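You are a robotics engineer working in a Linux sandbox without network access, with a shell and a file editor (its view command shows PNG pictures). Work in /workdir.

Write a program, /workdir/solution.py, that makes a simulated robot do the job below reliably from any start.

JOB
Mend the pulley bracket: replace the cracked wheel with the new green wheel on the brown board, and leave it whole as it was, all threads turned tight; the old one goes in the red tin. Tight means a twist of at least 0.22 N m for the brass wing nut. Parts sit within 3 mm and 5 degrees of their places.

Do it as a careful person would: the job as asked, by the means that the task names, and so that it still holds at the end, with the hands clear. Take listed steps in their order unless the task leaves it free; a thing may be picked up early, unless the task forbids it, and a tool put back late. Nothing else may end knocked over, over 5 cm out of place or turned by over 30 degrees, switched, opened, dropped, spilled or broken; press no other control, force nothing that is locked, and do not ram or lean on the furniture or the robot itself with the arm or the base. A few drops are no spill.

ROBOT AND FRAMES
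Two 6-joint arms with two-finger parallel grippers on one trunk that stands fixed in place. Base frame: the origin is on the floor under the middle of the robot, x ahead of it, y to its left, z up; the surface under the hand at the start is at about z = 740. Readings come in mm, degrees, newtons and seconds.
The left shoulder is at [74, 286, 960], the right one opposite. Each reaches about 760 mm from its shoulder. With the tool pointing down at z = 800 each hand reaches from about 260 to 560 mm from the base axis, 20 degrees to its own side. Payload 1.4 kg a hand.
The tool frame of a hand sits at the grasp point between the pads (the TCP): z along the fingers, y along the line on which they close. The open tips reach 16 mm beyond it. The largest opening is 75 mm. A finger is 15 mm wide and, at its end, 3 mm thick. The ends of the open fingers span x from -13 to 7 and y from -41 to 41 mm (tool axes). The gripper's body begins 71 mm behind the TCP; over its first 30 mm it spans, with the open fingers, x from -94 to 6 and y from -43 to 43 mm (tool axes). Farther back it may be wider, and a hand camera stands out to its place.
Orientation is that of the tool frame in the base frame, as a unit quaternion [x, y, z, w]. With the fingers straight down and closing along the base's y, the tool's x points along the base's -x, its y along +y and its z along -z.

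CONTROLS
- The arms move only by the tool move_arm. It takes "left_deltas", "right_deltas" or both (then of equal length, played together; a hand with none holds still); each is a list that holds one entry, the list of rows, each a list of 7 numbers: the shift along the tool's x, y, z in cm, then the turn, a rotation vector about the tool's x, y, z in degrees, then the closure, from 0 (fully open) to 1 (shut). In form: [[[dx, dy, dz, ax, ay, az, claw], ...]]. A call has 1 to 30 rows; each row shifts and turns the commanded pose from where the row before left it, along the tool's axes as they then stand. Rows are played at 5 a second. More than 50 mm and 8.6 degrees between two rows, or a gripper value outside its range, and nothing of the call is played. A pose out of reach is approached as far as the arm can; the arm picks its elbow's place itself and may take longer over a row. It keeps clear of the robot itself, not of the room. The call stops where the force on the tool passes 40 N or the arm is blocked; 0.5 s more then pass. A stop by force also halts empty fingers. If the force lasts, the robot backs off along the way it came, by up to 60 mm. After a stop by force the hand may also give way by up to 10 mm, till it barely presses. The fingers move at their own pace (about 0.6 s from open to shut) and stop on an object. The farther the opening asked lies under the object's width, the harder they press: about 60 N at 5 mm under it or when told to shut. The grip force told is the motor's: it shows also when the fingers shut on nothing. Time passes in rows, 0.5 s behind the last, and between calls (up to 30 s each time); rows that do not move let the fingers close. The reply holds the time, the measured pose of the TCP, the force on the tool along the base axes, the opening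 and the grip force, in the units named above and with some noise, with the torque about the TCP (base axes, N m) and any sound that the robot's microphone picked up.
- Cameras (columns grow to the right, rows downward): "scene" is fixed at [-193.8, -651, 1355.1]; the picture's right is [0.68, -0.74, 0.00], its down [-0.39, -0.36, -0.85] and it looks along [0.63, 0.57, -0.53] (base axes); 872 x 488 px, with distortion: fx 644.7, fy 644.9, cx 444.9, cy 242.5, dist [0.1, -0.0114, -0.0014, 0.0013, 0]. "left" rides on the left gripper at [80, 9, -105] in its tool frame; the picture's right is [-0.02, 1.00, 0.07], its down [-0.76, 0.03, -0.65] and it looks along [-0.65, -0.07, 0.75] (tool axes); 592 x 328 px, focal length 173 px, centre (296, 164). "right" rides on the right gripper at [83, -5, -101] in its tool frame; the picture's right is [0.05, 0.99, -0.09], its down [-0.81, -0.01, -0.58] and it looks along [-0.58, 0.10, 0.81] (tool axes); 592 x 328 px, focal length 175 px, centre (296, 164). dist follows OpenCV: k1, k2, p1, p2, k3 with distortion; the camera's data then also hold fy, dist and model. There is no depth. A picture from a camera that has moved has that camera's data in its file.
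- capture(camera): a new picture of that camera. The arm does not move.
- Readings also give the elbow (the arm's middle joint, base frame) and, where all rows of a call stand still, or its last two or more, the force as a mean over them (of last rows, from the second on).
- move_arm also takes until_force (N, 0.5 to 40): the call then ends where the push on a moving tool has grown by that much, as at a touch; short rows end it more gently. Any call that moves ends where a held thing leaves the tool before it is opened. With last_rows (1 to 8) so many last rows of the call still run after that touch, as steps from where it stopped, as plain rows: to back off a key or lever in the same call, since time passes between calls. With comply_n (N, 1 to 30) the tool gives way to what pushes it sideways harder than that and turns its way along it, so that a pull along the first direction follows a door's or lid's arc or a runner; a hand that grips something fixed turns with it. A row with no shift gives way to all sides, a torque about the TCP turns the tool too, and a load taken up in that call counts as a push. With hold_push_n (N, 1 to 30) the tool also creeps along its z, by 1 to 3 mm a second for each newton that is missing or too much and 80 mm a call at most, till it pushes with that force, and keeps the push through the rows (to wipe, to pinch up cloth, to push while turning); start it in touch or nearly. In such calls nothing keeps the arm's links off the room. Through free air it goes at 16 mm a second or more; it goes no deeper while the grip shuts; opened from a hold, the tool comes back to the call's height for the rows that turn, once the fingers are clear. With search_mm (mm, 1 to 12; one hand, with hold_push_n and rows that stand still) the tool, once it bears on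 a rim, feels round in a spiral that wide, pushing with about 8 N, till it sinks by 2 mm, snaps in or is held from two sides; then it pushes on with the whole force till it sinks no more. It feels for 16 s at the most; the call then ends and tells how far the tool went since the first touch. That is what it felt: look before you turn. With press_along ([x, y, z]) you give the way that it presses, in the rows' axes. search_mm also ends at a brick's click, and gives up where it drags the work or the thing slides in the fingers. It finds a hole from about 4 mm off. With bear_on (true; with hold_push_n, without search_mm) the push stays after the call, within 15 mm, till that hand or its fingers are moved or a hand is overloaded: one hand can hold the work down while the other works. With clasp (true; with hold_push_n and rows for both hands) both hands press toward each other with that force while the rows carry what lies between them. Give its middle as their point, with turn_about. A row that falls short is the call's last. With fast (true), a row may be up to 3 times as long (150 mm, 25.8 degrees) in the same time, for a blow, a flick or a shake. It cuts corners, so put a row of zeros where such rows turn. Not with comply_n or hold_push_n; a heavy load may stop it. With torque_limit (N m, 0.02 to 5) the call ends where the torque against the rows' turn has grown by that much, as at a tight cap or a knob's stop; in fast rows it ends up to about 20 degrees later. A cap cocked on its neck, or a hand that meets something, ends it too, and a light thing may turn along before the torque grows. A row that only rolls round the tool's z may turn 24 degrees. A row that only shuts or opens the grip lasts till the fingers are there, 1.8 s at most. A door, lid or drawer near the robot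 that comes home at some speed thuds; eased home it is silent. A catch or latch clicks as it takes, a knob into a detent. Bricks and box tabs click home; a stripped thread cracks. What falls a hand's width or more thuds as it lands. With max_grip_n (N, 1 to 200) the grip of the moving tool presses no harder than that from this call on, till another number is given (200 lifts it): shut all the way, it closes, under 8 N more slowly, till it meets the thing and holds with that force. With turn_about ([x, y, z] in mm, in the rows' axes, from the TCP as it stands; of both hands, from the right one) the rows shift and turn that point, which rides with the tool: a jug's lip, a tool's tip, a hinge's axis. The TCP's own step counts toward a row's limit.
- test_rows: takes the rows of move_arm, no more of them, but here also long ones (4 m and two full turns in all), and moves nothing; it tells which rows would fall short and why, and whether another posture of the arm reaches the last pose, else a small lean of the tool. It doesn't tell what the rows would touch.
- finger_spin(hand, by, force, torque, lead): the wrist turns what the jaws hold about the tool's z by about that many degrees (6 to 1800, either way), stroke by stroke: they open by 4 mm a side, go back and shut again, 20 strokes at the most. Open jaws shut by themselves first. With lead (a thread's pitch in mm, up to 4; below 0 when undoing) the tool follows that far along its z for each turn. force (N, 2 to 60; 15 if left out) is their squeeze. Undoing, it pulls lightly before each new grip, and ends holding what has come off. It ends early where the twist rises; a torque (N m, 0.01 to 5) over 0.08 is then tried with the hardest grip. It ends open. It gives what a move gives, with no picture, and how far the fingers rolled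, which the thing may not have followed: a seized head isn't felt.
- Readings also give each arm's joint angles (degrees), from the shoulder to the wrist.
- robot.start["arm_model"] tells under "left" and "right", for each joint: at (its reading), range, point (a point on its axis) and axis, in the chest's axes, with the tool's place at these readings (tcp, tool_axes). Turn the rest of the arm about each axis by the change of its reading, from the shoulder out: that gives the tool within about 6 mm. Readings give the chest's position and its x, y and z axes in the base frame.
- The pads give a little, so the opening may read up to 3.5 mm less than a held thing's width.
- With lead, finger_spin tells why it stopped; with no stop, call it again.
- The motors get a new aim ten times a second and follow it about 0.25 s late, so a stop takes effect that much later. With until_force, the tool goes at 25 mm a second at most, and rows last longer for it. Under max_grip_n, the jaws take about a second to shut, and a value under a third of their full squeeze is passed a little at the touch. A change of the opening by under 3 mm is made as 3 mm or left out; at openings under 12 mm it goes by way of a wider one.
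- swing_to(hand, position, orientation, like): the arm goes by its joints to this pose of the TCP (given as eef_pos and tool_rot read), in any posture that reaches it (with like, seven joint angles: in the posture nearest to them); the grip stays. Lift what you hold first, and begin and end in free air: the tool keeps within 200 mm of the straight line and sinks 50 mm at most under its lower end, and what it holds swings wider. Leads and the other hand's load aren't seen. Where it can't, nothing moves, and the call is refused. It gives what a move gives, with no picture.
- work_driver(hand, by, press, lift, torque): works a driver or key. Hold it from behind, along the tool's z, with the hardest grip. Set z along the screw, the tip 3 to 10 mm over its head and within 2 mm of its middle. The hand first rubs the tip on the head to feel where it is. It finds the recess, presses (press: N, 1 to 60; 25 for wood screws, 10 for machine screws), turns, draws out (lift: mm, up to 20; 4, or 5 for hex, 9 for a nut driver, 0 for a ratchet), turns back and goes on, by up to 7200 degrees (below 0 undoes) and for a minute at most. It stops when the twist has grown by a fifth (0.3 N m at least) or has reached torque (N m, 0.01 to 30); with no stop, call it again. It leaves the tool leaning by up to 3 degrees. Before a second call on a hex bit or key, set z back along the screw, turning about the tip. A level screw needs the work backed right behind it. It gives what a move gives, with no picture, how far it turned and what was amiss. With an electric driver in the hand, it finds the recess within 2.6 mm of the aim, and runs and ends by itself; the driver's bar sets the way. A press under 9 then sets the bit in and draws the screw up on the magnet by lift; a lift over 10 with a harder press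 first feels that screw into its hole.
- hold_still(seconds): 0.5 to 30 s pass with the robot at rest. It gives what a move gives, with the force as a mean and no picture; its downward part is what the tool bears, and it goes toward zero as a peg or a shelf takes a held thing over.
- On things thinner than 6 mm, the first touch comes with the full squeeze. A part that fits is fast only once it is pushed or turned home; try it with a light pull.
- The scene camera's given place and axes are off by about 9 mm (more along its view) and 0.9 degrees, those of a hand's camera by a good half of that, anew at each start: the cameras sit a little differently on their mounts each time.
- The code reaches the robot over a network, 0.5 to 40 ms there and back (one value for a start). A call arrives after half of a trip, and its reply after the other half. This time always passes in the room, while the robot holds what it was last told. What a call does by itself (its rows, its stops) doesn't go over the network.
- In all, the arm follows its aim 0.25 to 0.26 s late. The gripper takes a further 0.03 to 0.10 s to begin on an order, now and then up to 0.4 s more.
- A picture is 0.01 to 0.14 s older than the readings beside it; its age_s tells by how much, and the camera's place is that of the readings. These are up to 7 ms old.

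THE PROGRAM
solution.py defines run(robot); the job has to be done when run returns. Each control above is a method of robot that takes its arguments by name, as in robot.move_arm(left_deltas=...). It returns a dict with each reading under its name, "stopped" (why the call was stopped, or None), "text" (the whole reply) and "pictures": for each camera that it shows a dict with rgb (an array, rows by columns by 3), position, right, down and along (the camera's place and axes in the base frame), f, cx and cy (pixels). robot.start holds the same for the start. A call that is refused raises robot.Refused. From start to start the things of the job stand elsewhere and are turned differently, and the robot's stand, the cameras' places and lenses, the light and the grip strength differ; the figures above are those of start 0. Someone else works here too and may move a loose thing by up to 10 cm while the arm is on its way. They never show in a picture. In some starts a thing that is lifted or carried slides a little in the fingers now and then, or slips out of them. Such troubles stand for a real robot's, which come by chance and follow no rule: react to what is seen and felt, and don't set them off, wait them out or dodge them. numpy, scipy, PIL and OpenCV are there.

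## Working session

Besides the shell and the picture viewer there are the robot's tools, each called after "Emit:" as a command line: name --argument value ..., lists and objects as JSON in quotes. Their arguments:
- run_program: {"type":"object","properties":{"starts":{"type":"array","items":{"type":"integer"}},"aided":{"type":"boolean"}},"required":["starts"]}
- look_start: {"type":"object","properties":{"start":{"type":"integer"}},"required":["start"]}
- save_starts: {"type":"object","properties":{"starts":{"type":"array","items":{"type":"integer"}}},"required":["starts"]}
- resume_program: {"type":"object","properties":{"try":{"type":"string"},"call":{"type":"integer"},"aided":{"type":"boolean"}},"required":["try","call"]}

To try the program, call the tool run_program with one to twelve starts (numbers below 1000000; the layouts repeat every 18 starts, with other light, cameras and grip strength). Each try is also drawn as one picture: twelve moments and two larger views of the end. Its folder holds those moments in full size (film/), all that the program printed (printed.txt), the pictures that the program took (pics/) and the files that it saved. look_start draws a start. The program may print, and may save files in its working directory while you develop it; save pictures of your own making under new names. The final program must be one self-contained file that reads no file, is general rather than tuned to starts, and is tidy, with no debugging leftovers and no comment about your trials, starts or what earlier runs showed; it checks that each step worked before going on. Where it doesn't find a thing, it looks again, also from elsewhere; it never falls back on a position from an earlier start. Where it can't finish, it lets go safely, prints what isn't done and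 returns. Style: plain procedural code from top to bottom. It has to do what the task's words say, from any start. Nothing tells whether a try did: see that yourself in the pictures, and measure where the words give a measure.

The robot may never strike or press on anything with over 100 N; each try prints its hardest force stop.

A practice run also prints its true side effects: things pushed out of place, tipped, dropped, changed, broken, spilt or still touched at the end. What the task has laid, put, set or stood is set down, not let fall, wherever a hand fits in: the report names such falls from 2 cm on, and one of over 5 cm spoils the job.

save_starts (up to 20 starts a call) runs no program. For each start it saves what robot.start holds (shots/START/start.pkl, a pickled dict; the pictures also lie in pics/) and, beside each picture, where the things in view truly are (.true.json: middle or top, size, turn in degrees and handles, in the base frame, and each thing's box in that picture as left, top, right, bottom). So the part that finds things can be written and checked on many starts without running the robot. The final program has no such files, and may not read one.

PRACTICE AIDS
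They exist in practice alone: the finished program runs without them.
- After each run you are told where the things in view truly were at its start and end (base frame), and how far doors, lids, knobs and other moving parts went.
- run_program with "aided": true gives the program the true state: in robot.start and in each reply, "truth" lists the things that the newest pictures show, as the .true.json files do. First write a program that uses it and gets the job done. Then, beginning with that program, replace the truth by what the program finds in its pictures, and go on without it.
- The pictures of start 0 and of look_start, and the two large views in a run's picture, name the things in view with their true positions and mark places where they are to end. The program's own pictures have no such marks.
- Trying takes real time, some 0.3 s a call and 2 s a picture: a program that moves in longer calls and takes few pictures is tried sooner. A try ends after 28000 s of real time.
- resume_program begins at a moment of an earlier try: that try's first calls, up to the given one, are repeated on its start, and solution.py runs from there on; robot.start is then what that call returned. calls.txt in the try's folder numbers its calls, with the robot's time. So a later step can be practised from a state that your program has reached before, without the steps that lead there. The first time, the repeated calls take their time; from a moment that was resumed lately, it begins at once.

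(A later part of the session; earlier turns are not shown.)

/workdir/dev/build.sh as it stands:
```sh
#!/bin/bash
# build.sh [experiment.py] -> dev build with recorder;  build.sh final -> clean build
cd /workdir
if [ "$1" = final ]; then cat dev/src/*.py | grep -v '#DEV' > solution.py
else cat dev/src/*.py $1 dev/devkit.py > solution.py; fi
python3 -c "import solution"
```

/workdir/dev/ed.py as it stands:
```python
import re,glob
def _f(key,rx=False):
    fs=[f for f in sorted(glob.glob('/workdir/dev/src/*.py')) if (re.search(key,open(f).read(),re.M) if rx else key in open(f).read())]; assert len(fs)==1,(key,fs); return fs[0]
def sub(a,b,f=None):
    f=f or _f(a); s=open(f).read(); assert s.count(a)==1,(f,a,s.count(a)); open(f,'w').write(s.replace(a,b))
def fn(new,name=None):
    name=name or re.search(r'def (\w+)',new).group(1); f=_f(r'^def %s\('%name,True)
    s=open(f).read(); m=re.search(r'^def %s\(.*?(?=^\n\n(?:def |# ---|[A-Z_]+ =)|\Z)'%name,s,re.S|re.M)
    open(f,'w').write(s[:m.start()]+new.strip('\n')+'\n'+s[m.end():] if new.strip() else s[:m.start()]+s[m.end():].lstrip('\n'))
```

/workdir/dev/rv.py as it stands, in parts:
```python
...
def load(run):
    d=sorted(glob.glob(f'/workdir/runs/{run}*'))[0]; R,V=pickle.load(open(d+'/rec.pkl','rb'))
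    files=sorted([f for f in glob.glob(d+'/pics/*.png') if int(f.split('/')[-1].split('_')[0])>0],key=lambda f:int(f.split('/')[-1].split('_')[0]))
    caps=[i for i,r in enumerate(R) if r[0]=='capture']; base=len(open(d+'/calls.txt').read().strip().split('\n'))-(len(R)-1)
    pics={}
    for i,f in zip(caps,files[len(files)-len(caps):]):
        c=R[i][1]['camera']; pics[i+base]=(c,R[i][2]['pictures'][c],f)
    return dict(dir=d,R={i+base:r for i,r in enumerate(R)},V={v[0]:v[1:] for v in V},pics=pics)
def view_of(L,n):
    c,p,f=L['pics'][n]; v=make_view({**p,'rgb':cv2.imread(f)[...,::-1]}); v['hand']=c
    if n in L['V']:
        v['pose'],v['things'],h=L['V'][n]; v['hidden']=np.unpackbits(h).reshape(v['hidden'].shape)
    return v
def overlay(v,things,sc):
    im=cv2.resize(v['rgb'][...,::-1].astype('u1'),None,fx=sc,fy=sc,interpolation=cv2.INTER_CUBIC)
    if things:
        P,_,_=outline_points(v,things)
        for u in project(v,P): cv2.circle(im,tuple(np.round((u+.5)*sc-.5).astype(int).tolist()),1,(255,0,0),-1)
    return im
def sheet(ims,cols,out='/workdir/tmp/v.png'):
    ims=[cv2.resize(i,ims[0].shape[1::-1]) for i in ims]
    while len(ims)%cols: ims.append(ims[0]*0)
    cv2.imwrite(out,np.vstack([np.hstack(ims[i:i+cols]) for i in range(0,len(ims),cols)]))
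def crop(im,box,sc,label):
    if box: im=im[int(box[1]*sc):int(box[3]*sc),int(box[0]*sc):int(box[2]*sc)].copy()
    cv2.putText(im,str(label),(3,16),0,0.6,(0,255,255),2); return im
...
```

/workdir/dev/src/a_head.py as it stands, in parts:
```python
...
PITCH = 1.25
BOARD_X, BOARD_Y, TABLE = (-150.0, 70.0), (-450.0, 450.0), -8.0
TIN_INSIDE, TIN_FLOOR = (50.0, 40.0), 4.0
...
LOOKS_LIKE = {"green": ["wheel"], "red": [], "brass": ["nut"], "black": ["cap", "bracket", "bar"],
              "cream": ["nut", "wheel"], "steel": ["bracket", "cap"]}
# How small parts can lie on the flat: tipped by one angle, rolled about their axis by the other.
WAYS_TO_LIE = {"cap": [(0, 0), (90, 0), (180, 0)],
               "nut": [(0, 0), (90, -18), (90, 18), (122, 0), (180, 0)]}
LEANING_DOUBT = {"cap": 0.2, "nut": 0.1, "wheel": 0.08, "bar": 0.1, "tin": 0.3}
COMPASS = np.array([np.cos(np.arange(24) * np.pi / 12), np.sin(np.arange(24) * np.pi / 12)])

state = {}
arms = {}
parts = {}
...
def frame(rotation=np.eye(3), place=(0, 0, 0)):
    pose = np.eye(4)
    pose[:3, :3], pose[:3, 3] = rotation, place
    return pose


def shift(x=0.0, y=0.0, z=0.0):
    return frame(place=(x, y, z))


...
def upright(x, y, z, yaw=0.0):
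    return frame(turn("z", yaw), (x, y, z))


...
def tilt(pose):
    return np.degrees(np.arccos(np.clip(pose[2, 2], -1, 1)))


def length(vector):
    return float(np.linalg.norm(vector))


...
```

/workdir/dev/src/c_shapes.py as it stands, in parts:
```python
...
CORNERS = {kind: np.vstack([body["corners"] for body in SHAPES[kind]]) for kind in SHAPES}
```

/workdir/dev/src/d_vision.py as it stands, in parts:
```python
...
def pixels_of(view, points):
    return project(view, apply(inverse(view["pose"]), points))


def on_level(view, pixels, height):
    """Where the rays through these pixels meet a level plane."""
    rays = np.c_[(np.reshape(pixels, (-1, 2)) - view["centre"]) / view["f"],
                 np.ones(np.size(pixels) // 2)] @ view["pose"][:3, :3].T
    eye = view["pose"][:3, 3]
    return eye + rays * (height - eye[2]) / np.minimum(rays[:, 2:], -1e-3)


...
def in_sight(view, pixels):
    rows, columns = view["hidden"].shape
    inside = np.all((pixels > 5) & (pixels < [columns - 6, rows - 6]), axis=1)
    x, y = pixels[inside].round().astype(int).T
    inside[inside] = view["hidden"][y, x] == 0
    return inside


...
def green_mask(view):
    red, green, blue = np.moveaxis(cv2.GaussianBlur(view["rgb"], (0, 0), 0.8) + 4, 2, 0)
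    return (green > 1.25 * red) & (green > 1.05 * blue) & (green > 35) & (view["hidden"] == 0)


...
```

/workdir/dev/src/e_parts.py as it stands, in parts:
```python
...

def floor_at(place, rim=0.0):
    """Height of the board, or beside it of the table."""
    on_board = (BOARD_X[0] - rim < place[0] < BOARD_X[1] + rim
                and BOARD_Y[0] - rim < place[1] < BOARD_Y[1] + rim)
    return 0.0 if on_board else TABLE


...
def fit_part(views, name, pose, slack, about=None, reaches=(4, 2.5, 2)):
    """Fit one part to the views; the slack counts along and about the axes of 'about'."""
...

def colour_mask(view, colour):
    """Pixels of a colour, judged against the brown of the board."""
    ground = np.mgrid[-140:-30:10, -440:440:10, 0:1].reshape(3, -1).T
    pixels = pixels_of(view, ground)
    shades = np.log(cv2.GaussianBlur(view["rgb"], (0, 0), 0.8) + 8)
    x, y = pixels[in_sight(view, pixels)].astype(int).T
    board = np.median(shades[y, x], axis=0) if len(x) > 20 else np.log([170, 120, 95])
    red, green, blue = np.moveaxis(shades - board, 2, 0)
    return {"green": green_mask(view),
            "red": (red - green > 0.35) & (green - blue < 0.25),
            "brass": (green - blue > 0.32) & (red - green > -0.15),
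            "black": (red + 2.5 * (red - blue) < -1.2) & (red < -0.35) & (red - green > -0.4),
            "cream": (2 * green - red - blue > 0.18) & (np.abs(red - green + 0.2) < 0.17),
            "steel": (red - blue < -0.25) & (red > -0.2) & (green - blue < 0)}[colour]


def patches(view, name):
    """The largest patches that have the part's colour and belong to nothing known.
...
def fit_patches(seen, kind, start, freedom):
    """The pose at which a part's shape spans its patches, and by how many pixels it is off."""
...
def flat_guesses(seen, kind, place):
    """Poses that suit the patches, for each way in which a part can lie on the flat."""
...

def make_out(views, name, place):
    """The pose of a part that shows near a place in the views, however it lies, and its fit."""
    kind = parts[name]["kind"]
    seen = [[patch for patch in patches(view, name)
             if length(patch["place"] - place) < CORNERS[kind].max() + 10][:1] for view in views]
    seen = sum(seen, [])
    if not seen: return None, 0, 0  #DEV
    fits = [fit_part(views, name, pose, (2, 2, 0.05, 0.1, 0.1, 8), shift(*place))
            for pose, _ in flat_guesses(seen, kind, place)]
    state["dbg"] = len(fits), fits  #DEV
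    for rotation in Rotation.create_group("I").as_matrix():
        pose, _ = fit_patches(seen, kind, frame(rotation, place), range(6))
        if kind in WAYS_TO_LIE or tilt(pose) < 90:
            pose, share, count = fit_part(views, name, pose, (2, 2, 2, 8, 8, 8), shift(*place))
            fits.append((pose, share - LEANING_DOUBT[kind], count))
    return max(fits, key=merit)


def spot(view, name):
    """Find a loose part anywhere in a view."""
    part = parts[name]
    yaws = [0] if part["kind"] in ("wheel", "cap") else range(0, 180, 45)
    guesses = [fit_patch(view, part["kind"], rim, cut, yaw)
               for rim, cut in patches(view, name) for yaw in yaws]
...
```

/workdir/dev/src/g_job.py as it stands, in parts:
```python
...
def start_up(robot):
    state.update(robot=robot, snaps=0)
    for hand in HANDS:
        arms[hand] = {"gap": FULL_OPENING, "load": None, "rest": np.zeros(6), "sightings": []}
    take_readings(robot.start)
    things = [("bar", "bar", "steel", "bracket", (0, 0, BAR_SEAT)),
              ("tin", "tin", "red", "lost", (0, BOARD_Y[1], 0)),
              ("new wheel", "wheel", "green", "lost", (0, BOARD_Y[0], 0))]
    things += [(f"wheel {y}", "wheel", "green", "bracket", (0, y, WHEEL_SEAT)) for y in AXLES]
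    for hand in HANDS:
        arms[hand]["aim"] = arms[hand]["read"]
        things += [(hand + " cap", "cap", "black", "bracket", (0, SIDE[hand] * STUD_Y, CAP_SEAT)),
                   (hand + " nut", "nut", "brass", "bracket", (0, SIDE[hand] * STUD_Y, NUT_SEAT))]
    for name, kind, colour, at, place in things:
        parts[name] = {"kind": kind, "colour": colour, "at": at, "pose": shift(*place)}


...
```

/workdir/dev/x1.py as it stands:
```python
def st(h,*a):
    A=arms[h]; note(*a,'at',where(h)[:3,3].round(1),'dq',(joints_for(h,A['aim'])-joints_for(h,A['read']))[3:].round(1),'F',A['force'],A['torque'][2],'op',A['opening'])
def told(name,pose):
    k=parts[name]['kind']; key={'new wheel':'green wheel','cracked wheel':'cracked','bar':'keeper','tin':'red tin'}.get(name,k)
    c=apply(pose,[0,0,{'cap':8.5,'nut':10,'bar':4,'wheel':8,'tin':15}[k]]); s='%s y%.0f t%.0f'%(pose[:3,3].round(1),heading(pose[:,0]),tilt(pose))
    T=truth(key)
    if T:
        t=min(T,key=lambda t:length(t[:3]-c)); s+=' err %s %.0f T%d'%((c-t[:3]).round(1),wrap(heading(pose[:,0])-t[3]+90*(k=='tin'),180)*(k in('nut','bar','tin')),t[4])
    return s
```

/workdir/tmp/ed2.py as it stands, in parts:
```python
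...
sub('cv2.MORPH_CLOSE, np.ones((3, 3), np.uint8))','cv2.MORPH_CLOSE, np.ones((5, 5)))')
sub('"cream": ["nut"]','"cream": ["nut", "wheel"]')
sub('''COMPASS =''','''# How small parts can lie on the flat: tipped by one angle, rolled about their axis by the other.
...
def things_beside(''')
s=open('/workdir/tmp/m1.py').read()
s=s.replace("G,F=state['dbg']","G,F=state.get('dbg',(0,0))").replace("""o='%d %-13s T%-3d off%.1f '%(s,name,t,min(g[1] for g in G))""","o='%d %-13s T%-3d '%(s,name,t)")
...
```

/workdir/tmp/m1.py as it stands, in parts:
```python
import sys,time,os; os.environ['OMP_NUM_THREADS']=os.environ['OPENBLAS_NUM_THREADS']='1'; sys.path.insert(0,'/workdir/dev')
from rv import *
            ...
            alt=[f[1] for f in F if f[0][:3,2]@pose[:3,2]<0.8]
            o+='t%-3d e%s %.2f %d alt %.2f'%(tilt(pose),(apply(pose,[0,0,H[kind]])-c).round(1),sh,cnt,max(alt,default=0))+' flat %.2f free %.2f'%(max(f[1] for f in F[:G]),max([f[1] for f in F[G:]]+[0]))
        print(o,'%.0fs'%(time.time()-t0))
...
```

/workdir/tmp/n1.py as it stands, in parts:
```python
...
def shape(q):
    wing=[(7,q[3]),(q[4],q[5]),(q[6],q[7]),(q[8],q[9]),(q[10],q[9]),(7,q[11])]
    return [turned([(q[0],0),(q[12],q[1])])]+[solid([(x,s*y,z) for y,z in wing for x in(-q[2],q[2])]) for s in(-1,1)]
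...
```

View /workdir/tmp/v.png

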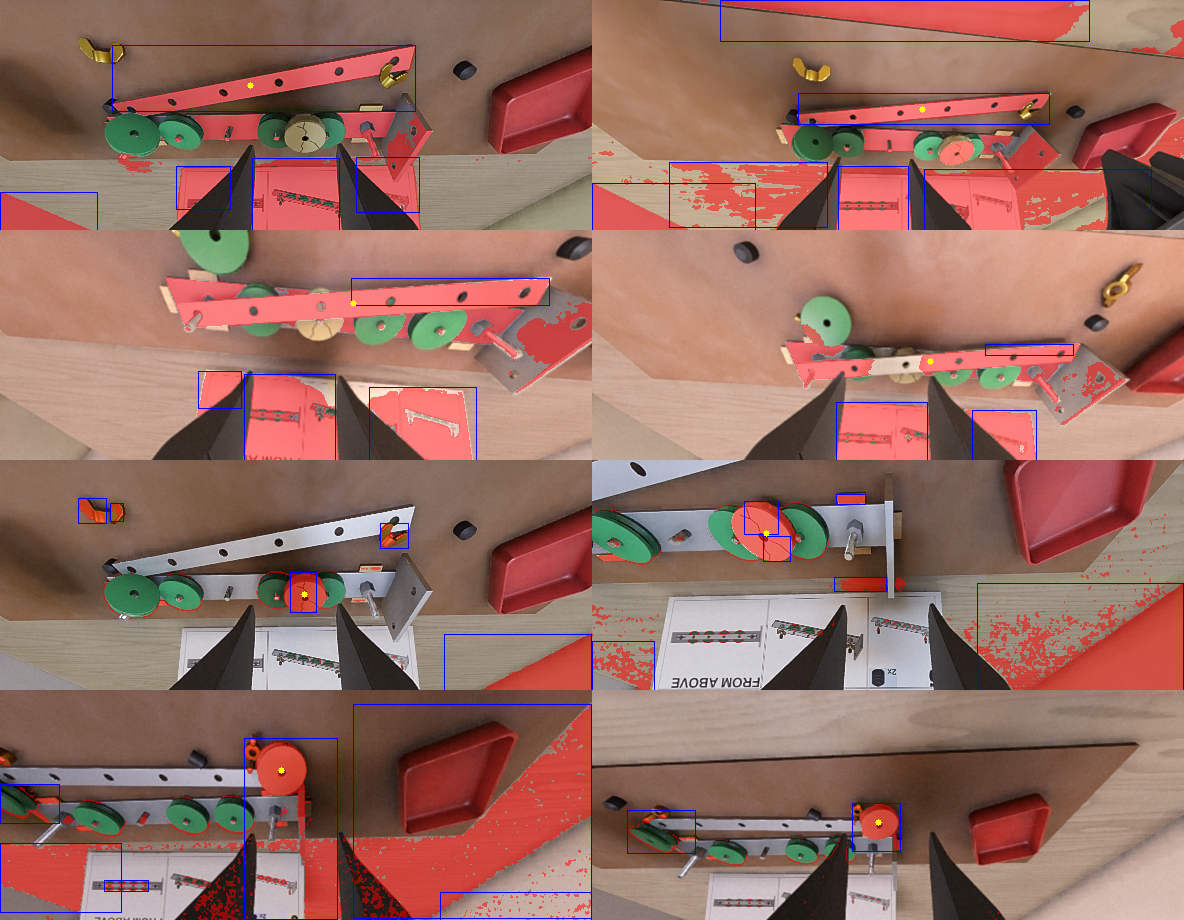

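```bash
cd /workdir && cat > tmp/ed3.py <<'E'
import sys; sys.path.insert(0,'/workdir/dev')
from ed import *
fn('''
def colour_mask(view, colour):
    """Pixels of a colour, judged against the brown of the board; pale ones only on the board."""
    shades = np.log(cv2.GaussianBlur(view["rgb"], (0, 0), 0.8) + 8)
    pixels = np.dstack(np.indices(view["hidden"].shape)[::-1])
    on_board = floor_at(on_level(view, pixels, 0).T).reshape(view["hidden"].shape) == 0
    board = shades[on_board & (view["hidden"] == 0)]
    brown = np.median(board, axis=0) if len(board) else np.log([170, 120, 95])
    red, green, blue = np.moveaxis(shades - brown, 2, 0)
    cream = (2 * green - red - blue > 0.18) & (np.abs(red - green + 0.2) < 0.17) & on_board
    return {"green": green_mask(view),
            "red": (red - green > 0.35) & (green - blue < 0.25),
            "brass": (green - blue > 0.32) & (red - green > -0.15),
            "black": (red + 2.5 * (red - blue) < -1.2) & (red < -0.35) & (red - green > -0.4),
            "cream": cv2.morphologyEx(cream.astype(np.uint8), cv2.MORPH_OPEN, np.ones((7, 7))) > 0,
            "steel": (red - blue < -0.25) & (red > -0.2) & (green < blue) & on_board}[colour]
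''')
fn('''
def floor_at(place, rim=0.0):
    """Height of the board, or beside it of the table."""
    on_board = (place[0] > BOARD_X[0] - rim) & (place[0] < BOARD_X[1] + rim)
    return TABLE * np.logical_not(on_board & (abs(place[1]) < BOARD_Y + rim))
''')
sub('(-150.0, 70.0), (-450.0, 450.0), -8.0','(-150.0, 70.0), 450.0, -8.0')
sub('(0, BOARD_Y[1], 0)','(0, BOARD_Y, 0)'); sub('(0, BOARD_Y[0], 0)','(0, -BOARD_Y, 0)')
sub('"cream": ["nut", "wheel"]','"cream": ["nut"]')
fn('''
def make_out(views, name, place):
    """The pose of a part that shows near a place in the views, however it lies, and its fit."""
    kind, seen = parts[name]["kind"], []
    for view in views:
        seen += [patch for patch in patches(view, name)
                 if length(patch["place"] - place) < CORNERS[kind].max() + 15][:1]
    if not seen and kind != "bar": return None, 0, 0  #DEV
    fits = [fit_part(views, name, pose, (2, 2, 0.05, 0.1, 0.1, 8), shift(*place))
            for pose, _ in flat_guesses(seen, kind, place)] if seen else []
    state["dbg"] = len(fits), fits  #DEV
    if kind == "bar":
        leaning = [upright(x, 0, z, yaw) for x in range(-72, 30, 12) for z in (5, 25)
                   for yaw in (-6, 0, 6)]
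    else:
        leaning = [fit_patches(seen, kind, frame(rotation, place), range(6))[0]
                   for rotation in Rotation.create_group("I").as_matrix()]
    for pose in leaning:
        if kind in WAYS_TO_LIE or tilt(pose) < 90:
            pose, share, count = fit_part(views, name, pose, (5, 5, 5, 8, 8, 8), shift(*place), RE[kind])
            fits.append((pose, share - LEANING_DOUBT[kind], count))
    return max(fits, key=merit)
''')
sub('COMPASS =','RE = dict(cap=(4,2.5,2),nut=(4,2.5,2),wheel=(8,5,3,2),tin=(4,2.5,2),bar=(12,8,5,3,2))\nCOMPASS =')
s=open('/workdir/tmp/m1.py').read().replace("max(f[1] for f in F[:G])","max([f[1] for f in F[:G]]+[0])"); open('/workdir/tmp/m1.py','w').write(s)
E
python3 tmp/ed3.py && dev/build.sh dev/x1.py && cat tmp/o1 tmp/o2 | sort -k2,3 -s | tr -s ' ' > tmp/o0; (python3 tmp/m1.py all 38 39 40 41 > tmp/o1 & python3 tmp/m1.py all 44 46 47 > tmp/o2; wait); cat tmp/o1 tmp/o2 | sort -k2,3 -s | tr -s ' ' | grep 'bar\|wheel'; sed -i 's/^RE = .*/RE = dict.fromkeys(("cap","nut","wheel","tin","bar"),(12,8,5,3,2))/' dev/src/a_head.py; dev/build.sh dev/x1.py;  (python3 tmp/m1.py all 38 39 40 41 > tmp/o1 & python3 tmp/m1.py all 44 46 47 > tmp/o2; wait); cat tmp/o1 tmp/o2 | sort -k2,3 -s | tr -s ' ' | grep 'cap\|nut' | cut -c1-62
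```

```text
40 bar T0 t0 e[-0.8 -0.4 -0. ] 0.80 1361 alt 0.42 flat 0.80 free 0.83 7s
44 bar T0 t0 e[-0.5 -0. 0.6] 0.87 1682 alt 0.50 flat 0.29 free 0.87 8s
38 bar T1 t0 e[ 1.6 0.2 -3. ] 0.77 1168 alt 0.45 flat 0.77 free 0.73 7s
41 bar T1 t0 e[ 2.2 -0.2 -4. ] 0.81 1191 alt 0.32 flat 0.81 free 0.75 8s
39 bar T16 t17 e[-0.4 0.2 1. ] 0.87 1419 alt 0.30 flat 0.28 free 0.87 9s
46 bar T16 t19 e[ 0.5 0. -0.1] 0.84 1201 alt 0.34 flat 0.35 free 0.84 8s
47 bar T90 t8 e[-6.3 -0.4 5.7] 0.57 931 alt 0.49 flat 0.26 free 0.57 7s
38 cracked wheel T0 t0 e[-0.4 0.2 0. ] 0.88 353 alt 0.47 flat 0.35 free 0.88 3s
40 cracked wheel T164 t15 e[-0.9 -0.8 -0.3] 0.79 332 alt 0.00 flat 0.39 free 0.79 3s
38 new wheel T71 t71 e[-0. -0.3 0.2] 0.86 254 alt 0.53 flat 0.28 free 0.86 2s
39 new wheel T27 t27 e[-0.1 0.2 0.5] 0.89 293 alt 0.00 flat 0.27 free 0.89 3s
40 new wheel T14 t13 e[ 0.1 -1.1 -0.1] 0.84 340 alt 0.00 flat 0.40 free 0.84 3s
41 new wheel T43 t43 e[-0. 0.3 0. ] 0.86 345 alt 0.49 flat 0.29 free 0.86 3s
46 new wheel T0 t0 e[ 0.4 -0. -0. ] 0.97 259 alt 0.35 flat 0.97 free 0.90 2s
47 new wheel T0 t0 e[-0.1 0.3 0. ] 0.98 340 alt 0.00 flat 0.99 free 0.91 3s
38 left cap T0 t0 e[-1.3 -0.2 0.5] 1.00 90 alt 0.83 flat 1.00 
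39 left cap T0 t0 e[ 0.2 -0.3 0.5] 1.00 86 alt 0.75 flat 1.00 
40 left cap T90 t90 e[-0.2 -0.7 0.4] 0.77 65 alt 0.70 flat 0.7
41 left cap T0 t89 e[ 3.5 -1.1 -1.6] 0.45 33 alt 0.40 flat 0.4
44 left cap T86 t90 e[-2.9 -0.2 0.4] 0.82 86 alt 0.83 flat 0.8
46 left cap T88 t89 e[-0.7 0.1 -0.6] 0.96 102 alt 0.76 flat 0.
47 left cap T0 t0 e[-0.2 -0.2 -0.5] 1.00 102 alt 0.65 flat 1.0
38 left nut T87 t89 e[-0. 0. -0.2] 0.86 107 alt 0.62 flat 0.86
39 left nut T121 t122 e[-0.1 -0. -0.3] 0.87 155 alt 0.58 flat 
40 left nut T0 t0 e[-0.9 -0.4 -0. ] 0.87 114 alt 0.51 flat 0.8
41 left nut T77 t75 e[ 0.7 -0. -0. ] 0.81 182 alt 0.36 flat 0.
44 left nut T180 t179 e[-0.2 0.4 -0.2] 0.92 137 alt 0.48 flat 
46 left nut T121 t121 e[ 0.8 0.8 -0.3] 0.86 139 alt 0.46 flat 
47 left nut T29 t31 e[-0.1 -0.1 -0.9] 0.78 97 alt 0.68 flat 0.
38 right cap T0 t0 e[ 0.1 -0.5 0.5] 0.68 53 alt 0.65 flat 0.68
39 right cap T0 t0 e[-0.2 -0.3 0.5] 1.00 103 alt 0.60 flat 1.0
40 right cap T0 t0 e[-0.7 -0.5 0.5] 0.91 99 alt 0.56 flat 0.91
41 right cap T90 t90 e[-0.4 0.3 -0.6] 1.00 114 alt 0.80 flat 1
44 right cap T180 t179 e[-0.3 -0.3 0.5] 0.94 113 alt 0.85 flat
46 right cap T0 t0 e[ 0.1 -0.1 -0.5] 0.98 102 alt 0.61 flat 0.
47 right cap T0 t0 e[ 0.5 -0.3 -0.5] 1.00 89 alt 0.74 flat 1.0
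38 right nut T121 t122 e[-0. -0.4 -0.3] 0.96 148 alt 0.58 flat
39 right nut T0 t0 e[-0.5 -0.1 -0. ] 0.80 26 alt 0.64 flat 0.8
40 right nut T0 t0 e[-0.3 -0.3 -0. ] 0.88 164 alt 0.48 flat 0.
41 right nut T165 t164 e[-0.3 -0.2 0. ] 0.84 190 alt 0.50 flat
44 right nut T90 t89 e[-0.3 0.1 0.8] 0.90 170 alt 0.56 flat 0.
46 right nut T0 t0 e[-0.2 0. -0. ] 0.93 151 alt 0.42 flat 0.93
47 right nut T0 t0 e[ 0.3 -0.4 -0. ] 0.88 94 alt 0.52 flat 0.8
```

```bash
cd /workdir && cat > tmp/m3.py <<'E'
from m1 import *
import glob
cv2.setNumThreads(1)
D=[]
for d in sorted(glob.glob('/workdir/runs/01[79]_*')):
    run=d.split('/')[-1]; L=load(run); M=pickle.load(open(L['dir']+'/marks.pkl','rb')); K=sorted(M)
    if len(K)<9: continue
    for k,rng in ((K[5],range(K[5]+1,K[6])),(K[6],range(K[6]+1,K[7]))):
        a,p,st_,W0=pickle.loads(M[k]); got={}
        for i in rng:
            if i in L['pics'] and i in L['V']:
                v=view_of(L,i)
                for name in ('left cap','right cap','left nut','right nut'):
                    c=p[name]['pose'][:3,3]+[0,0,8]; e=v['pose'][:3,3]
                    if in_sight(v,pixels_of(v,c[None])+[[0,-8],[0,8]]).all() and length(e-c)<330 and e[2]>130 and all(length(e-g)>30 for g in got.get(name,[])):
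                        got.setdefault(name,[]).append(e); D.append((run,i,name,c,v,M[k]))
pickle.dump(D,open('/workdir/tmp/D.pkl','wb')); print(len(D))
E
cat > tmp/m4.py <<'E'
from m1 import *
D=pickle.load(open('/workdir/tmp/D.pkl','rb')); R={}; ims=[]
for run,i,name,c,v,m in D:
    a,p,_,_=pickle.loads(m); parts.clear(); parts.update(p); arms.update(a); kind=parts[name]['kind']; parts[name]['at']='lost'
    P=patches(v,name); offs=[min(g[1] for g in flat_guesses([q],kind,q['place'])) for q in P]
    hit=[o for q,o in zip(P,offs) if length(q['place']-c)<20]; fp=sum(o<2.5 for q,o in zip(P,offs) if length(q['place']-c)>=20)
    R.setdefault(kind,[]).append((min(hit+[9]),fp))
    if min(hit+[9])>2.5 and len(ims)<24:
        u=pixels_of(v,c); sc=3; im=overlay(v,None,sc); mk=cv2.resize(colour_mask(v,parts[name]['colour']).astype('u1'),im.shape[1::-1],interpolation=0)
        cv2.drawContours(im,cv2.findContours(mk,1,1)[0],-1,(0,0,255),1); ims.append(crop(cv2.getRectSubPix(im,(160,160),tuple(u*sc)),None,1,'%s %d'%(run[-2:],i)))
for k,r in R.items():
    r=np.array(r); print(k,len(r),'recall',(r[:,0]<2.5).mean(),'off',np.percentile(r[:,0],[50,80,90]),'fp',r[:,1].mean())
if ims: sheet(ims,8)
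E
cd tmp && python3 m3.py && time python3 m4.py
```

```text
58
cap 26 recall 1.0 off [1.33 1.82 1.86] fp 0.5
nut 32 recall 1.0 off [0.77 1.02 1.08] fp 0.4375
real	0m26.981s
user	0m26.645s
sys	0m0.323s
```

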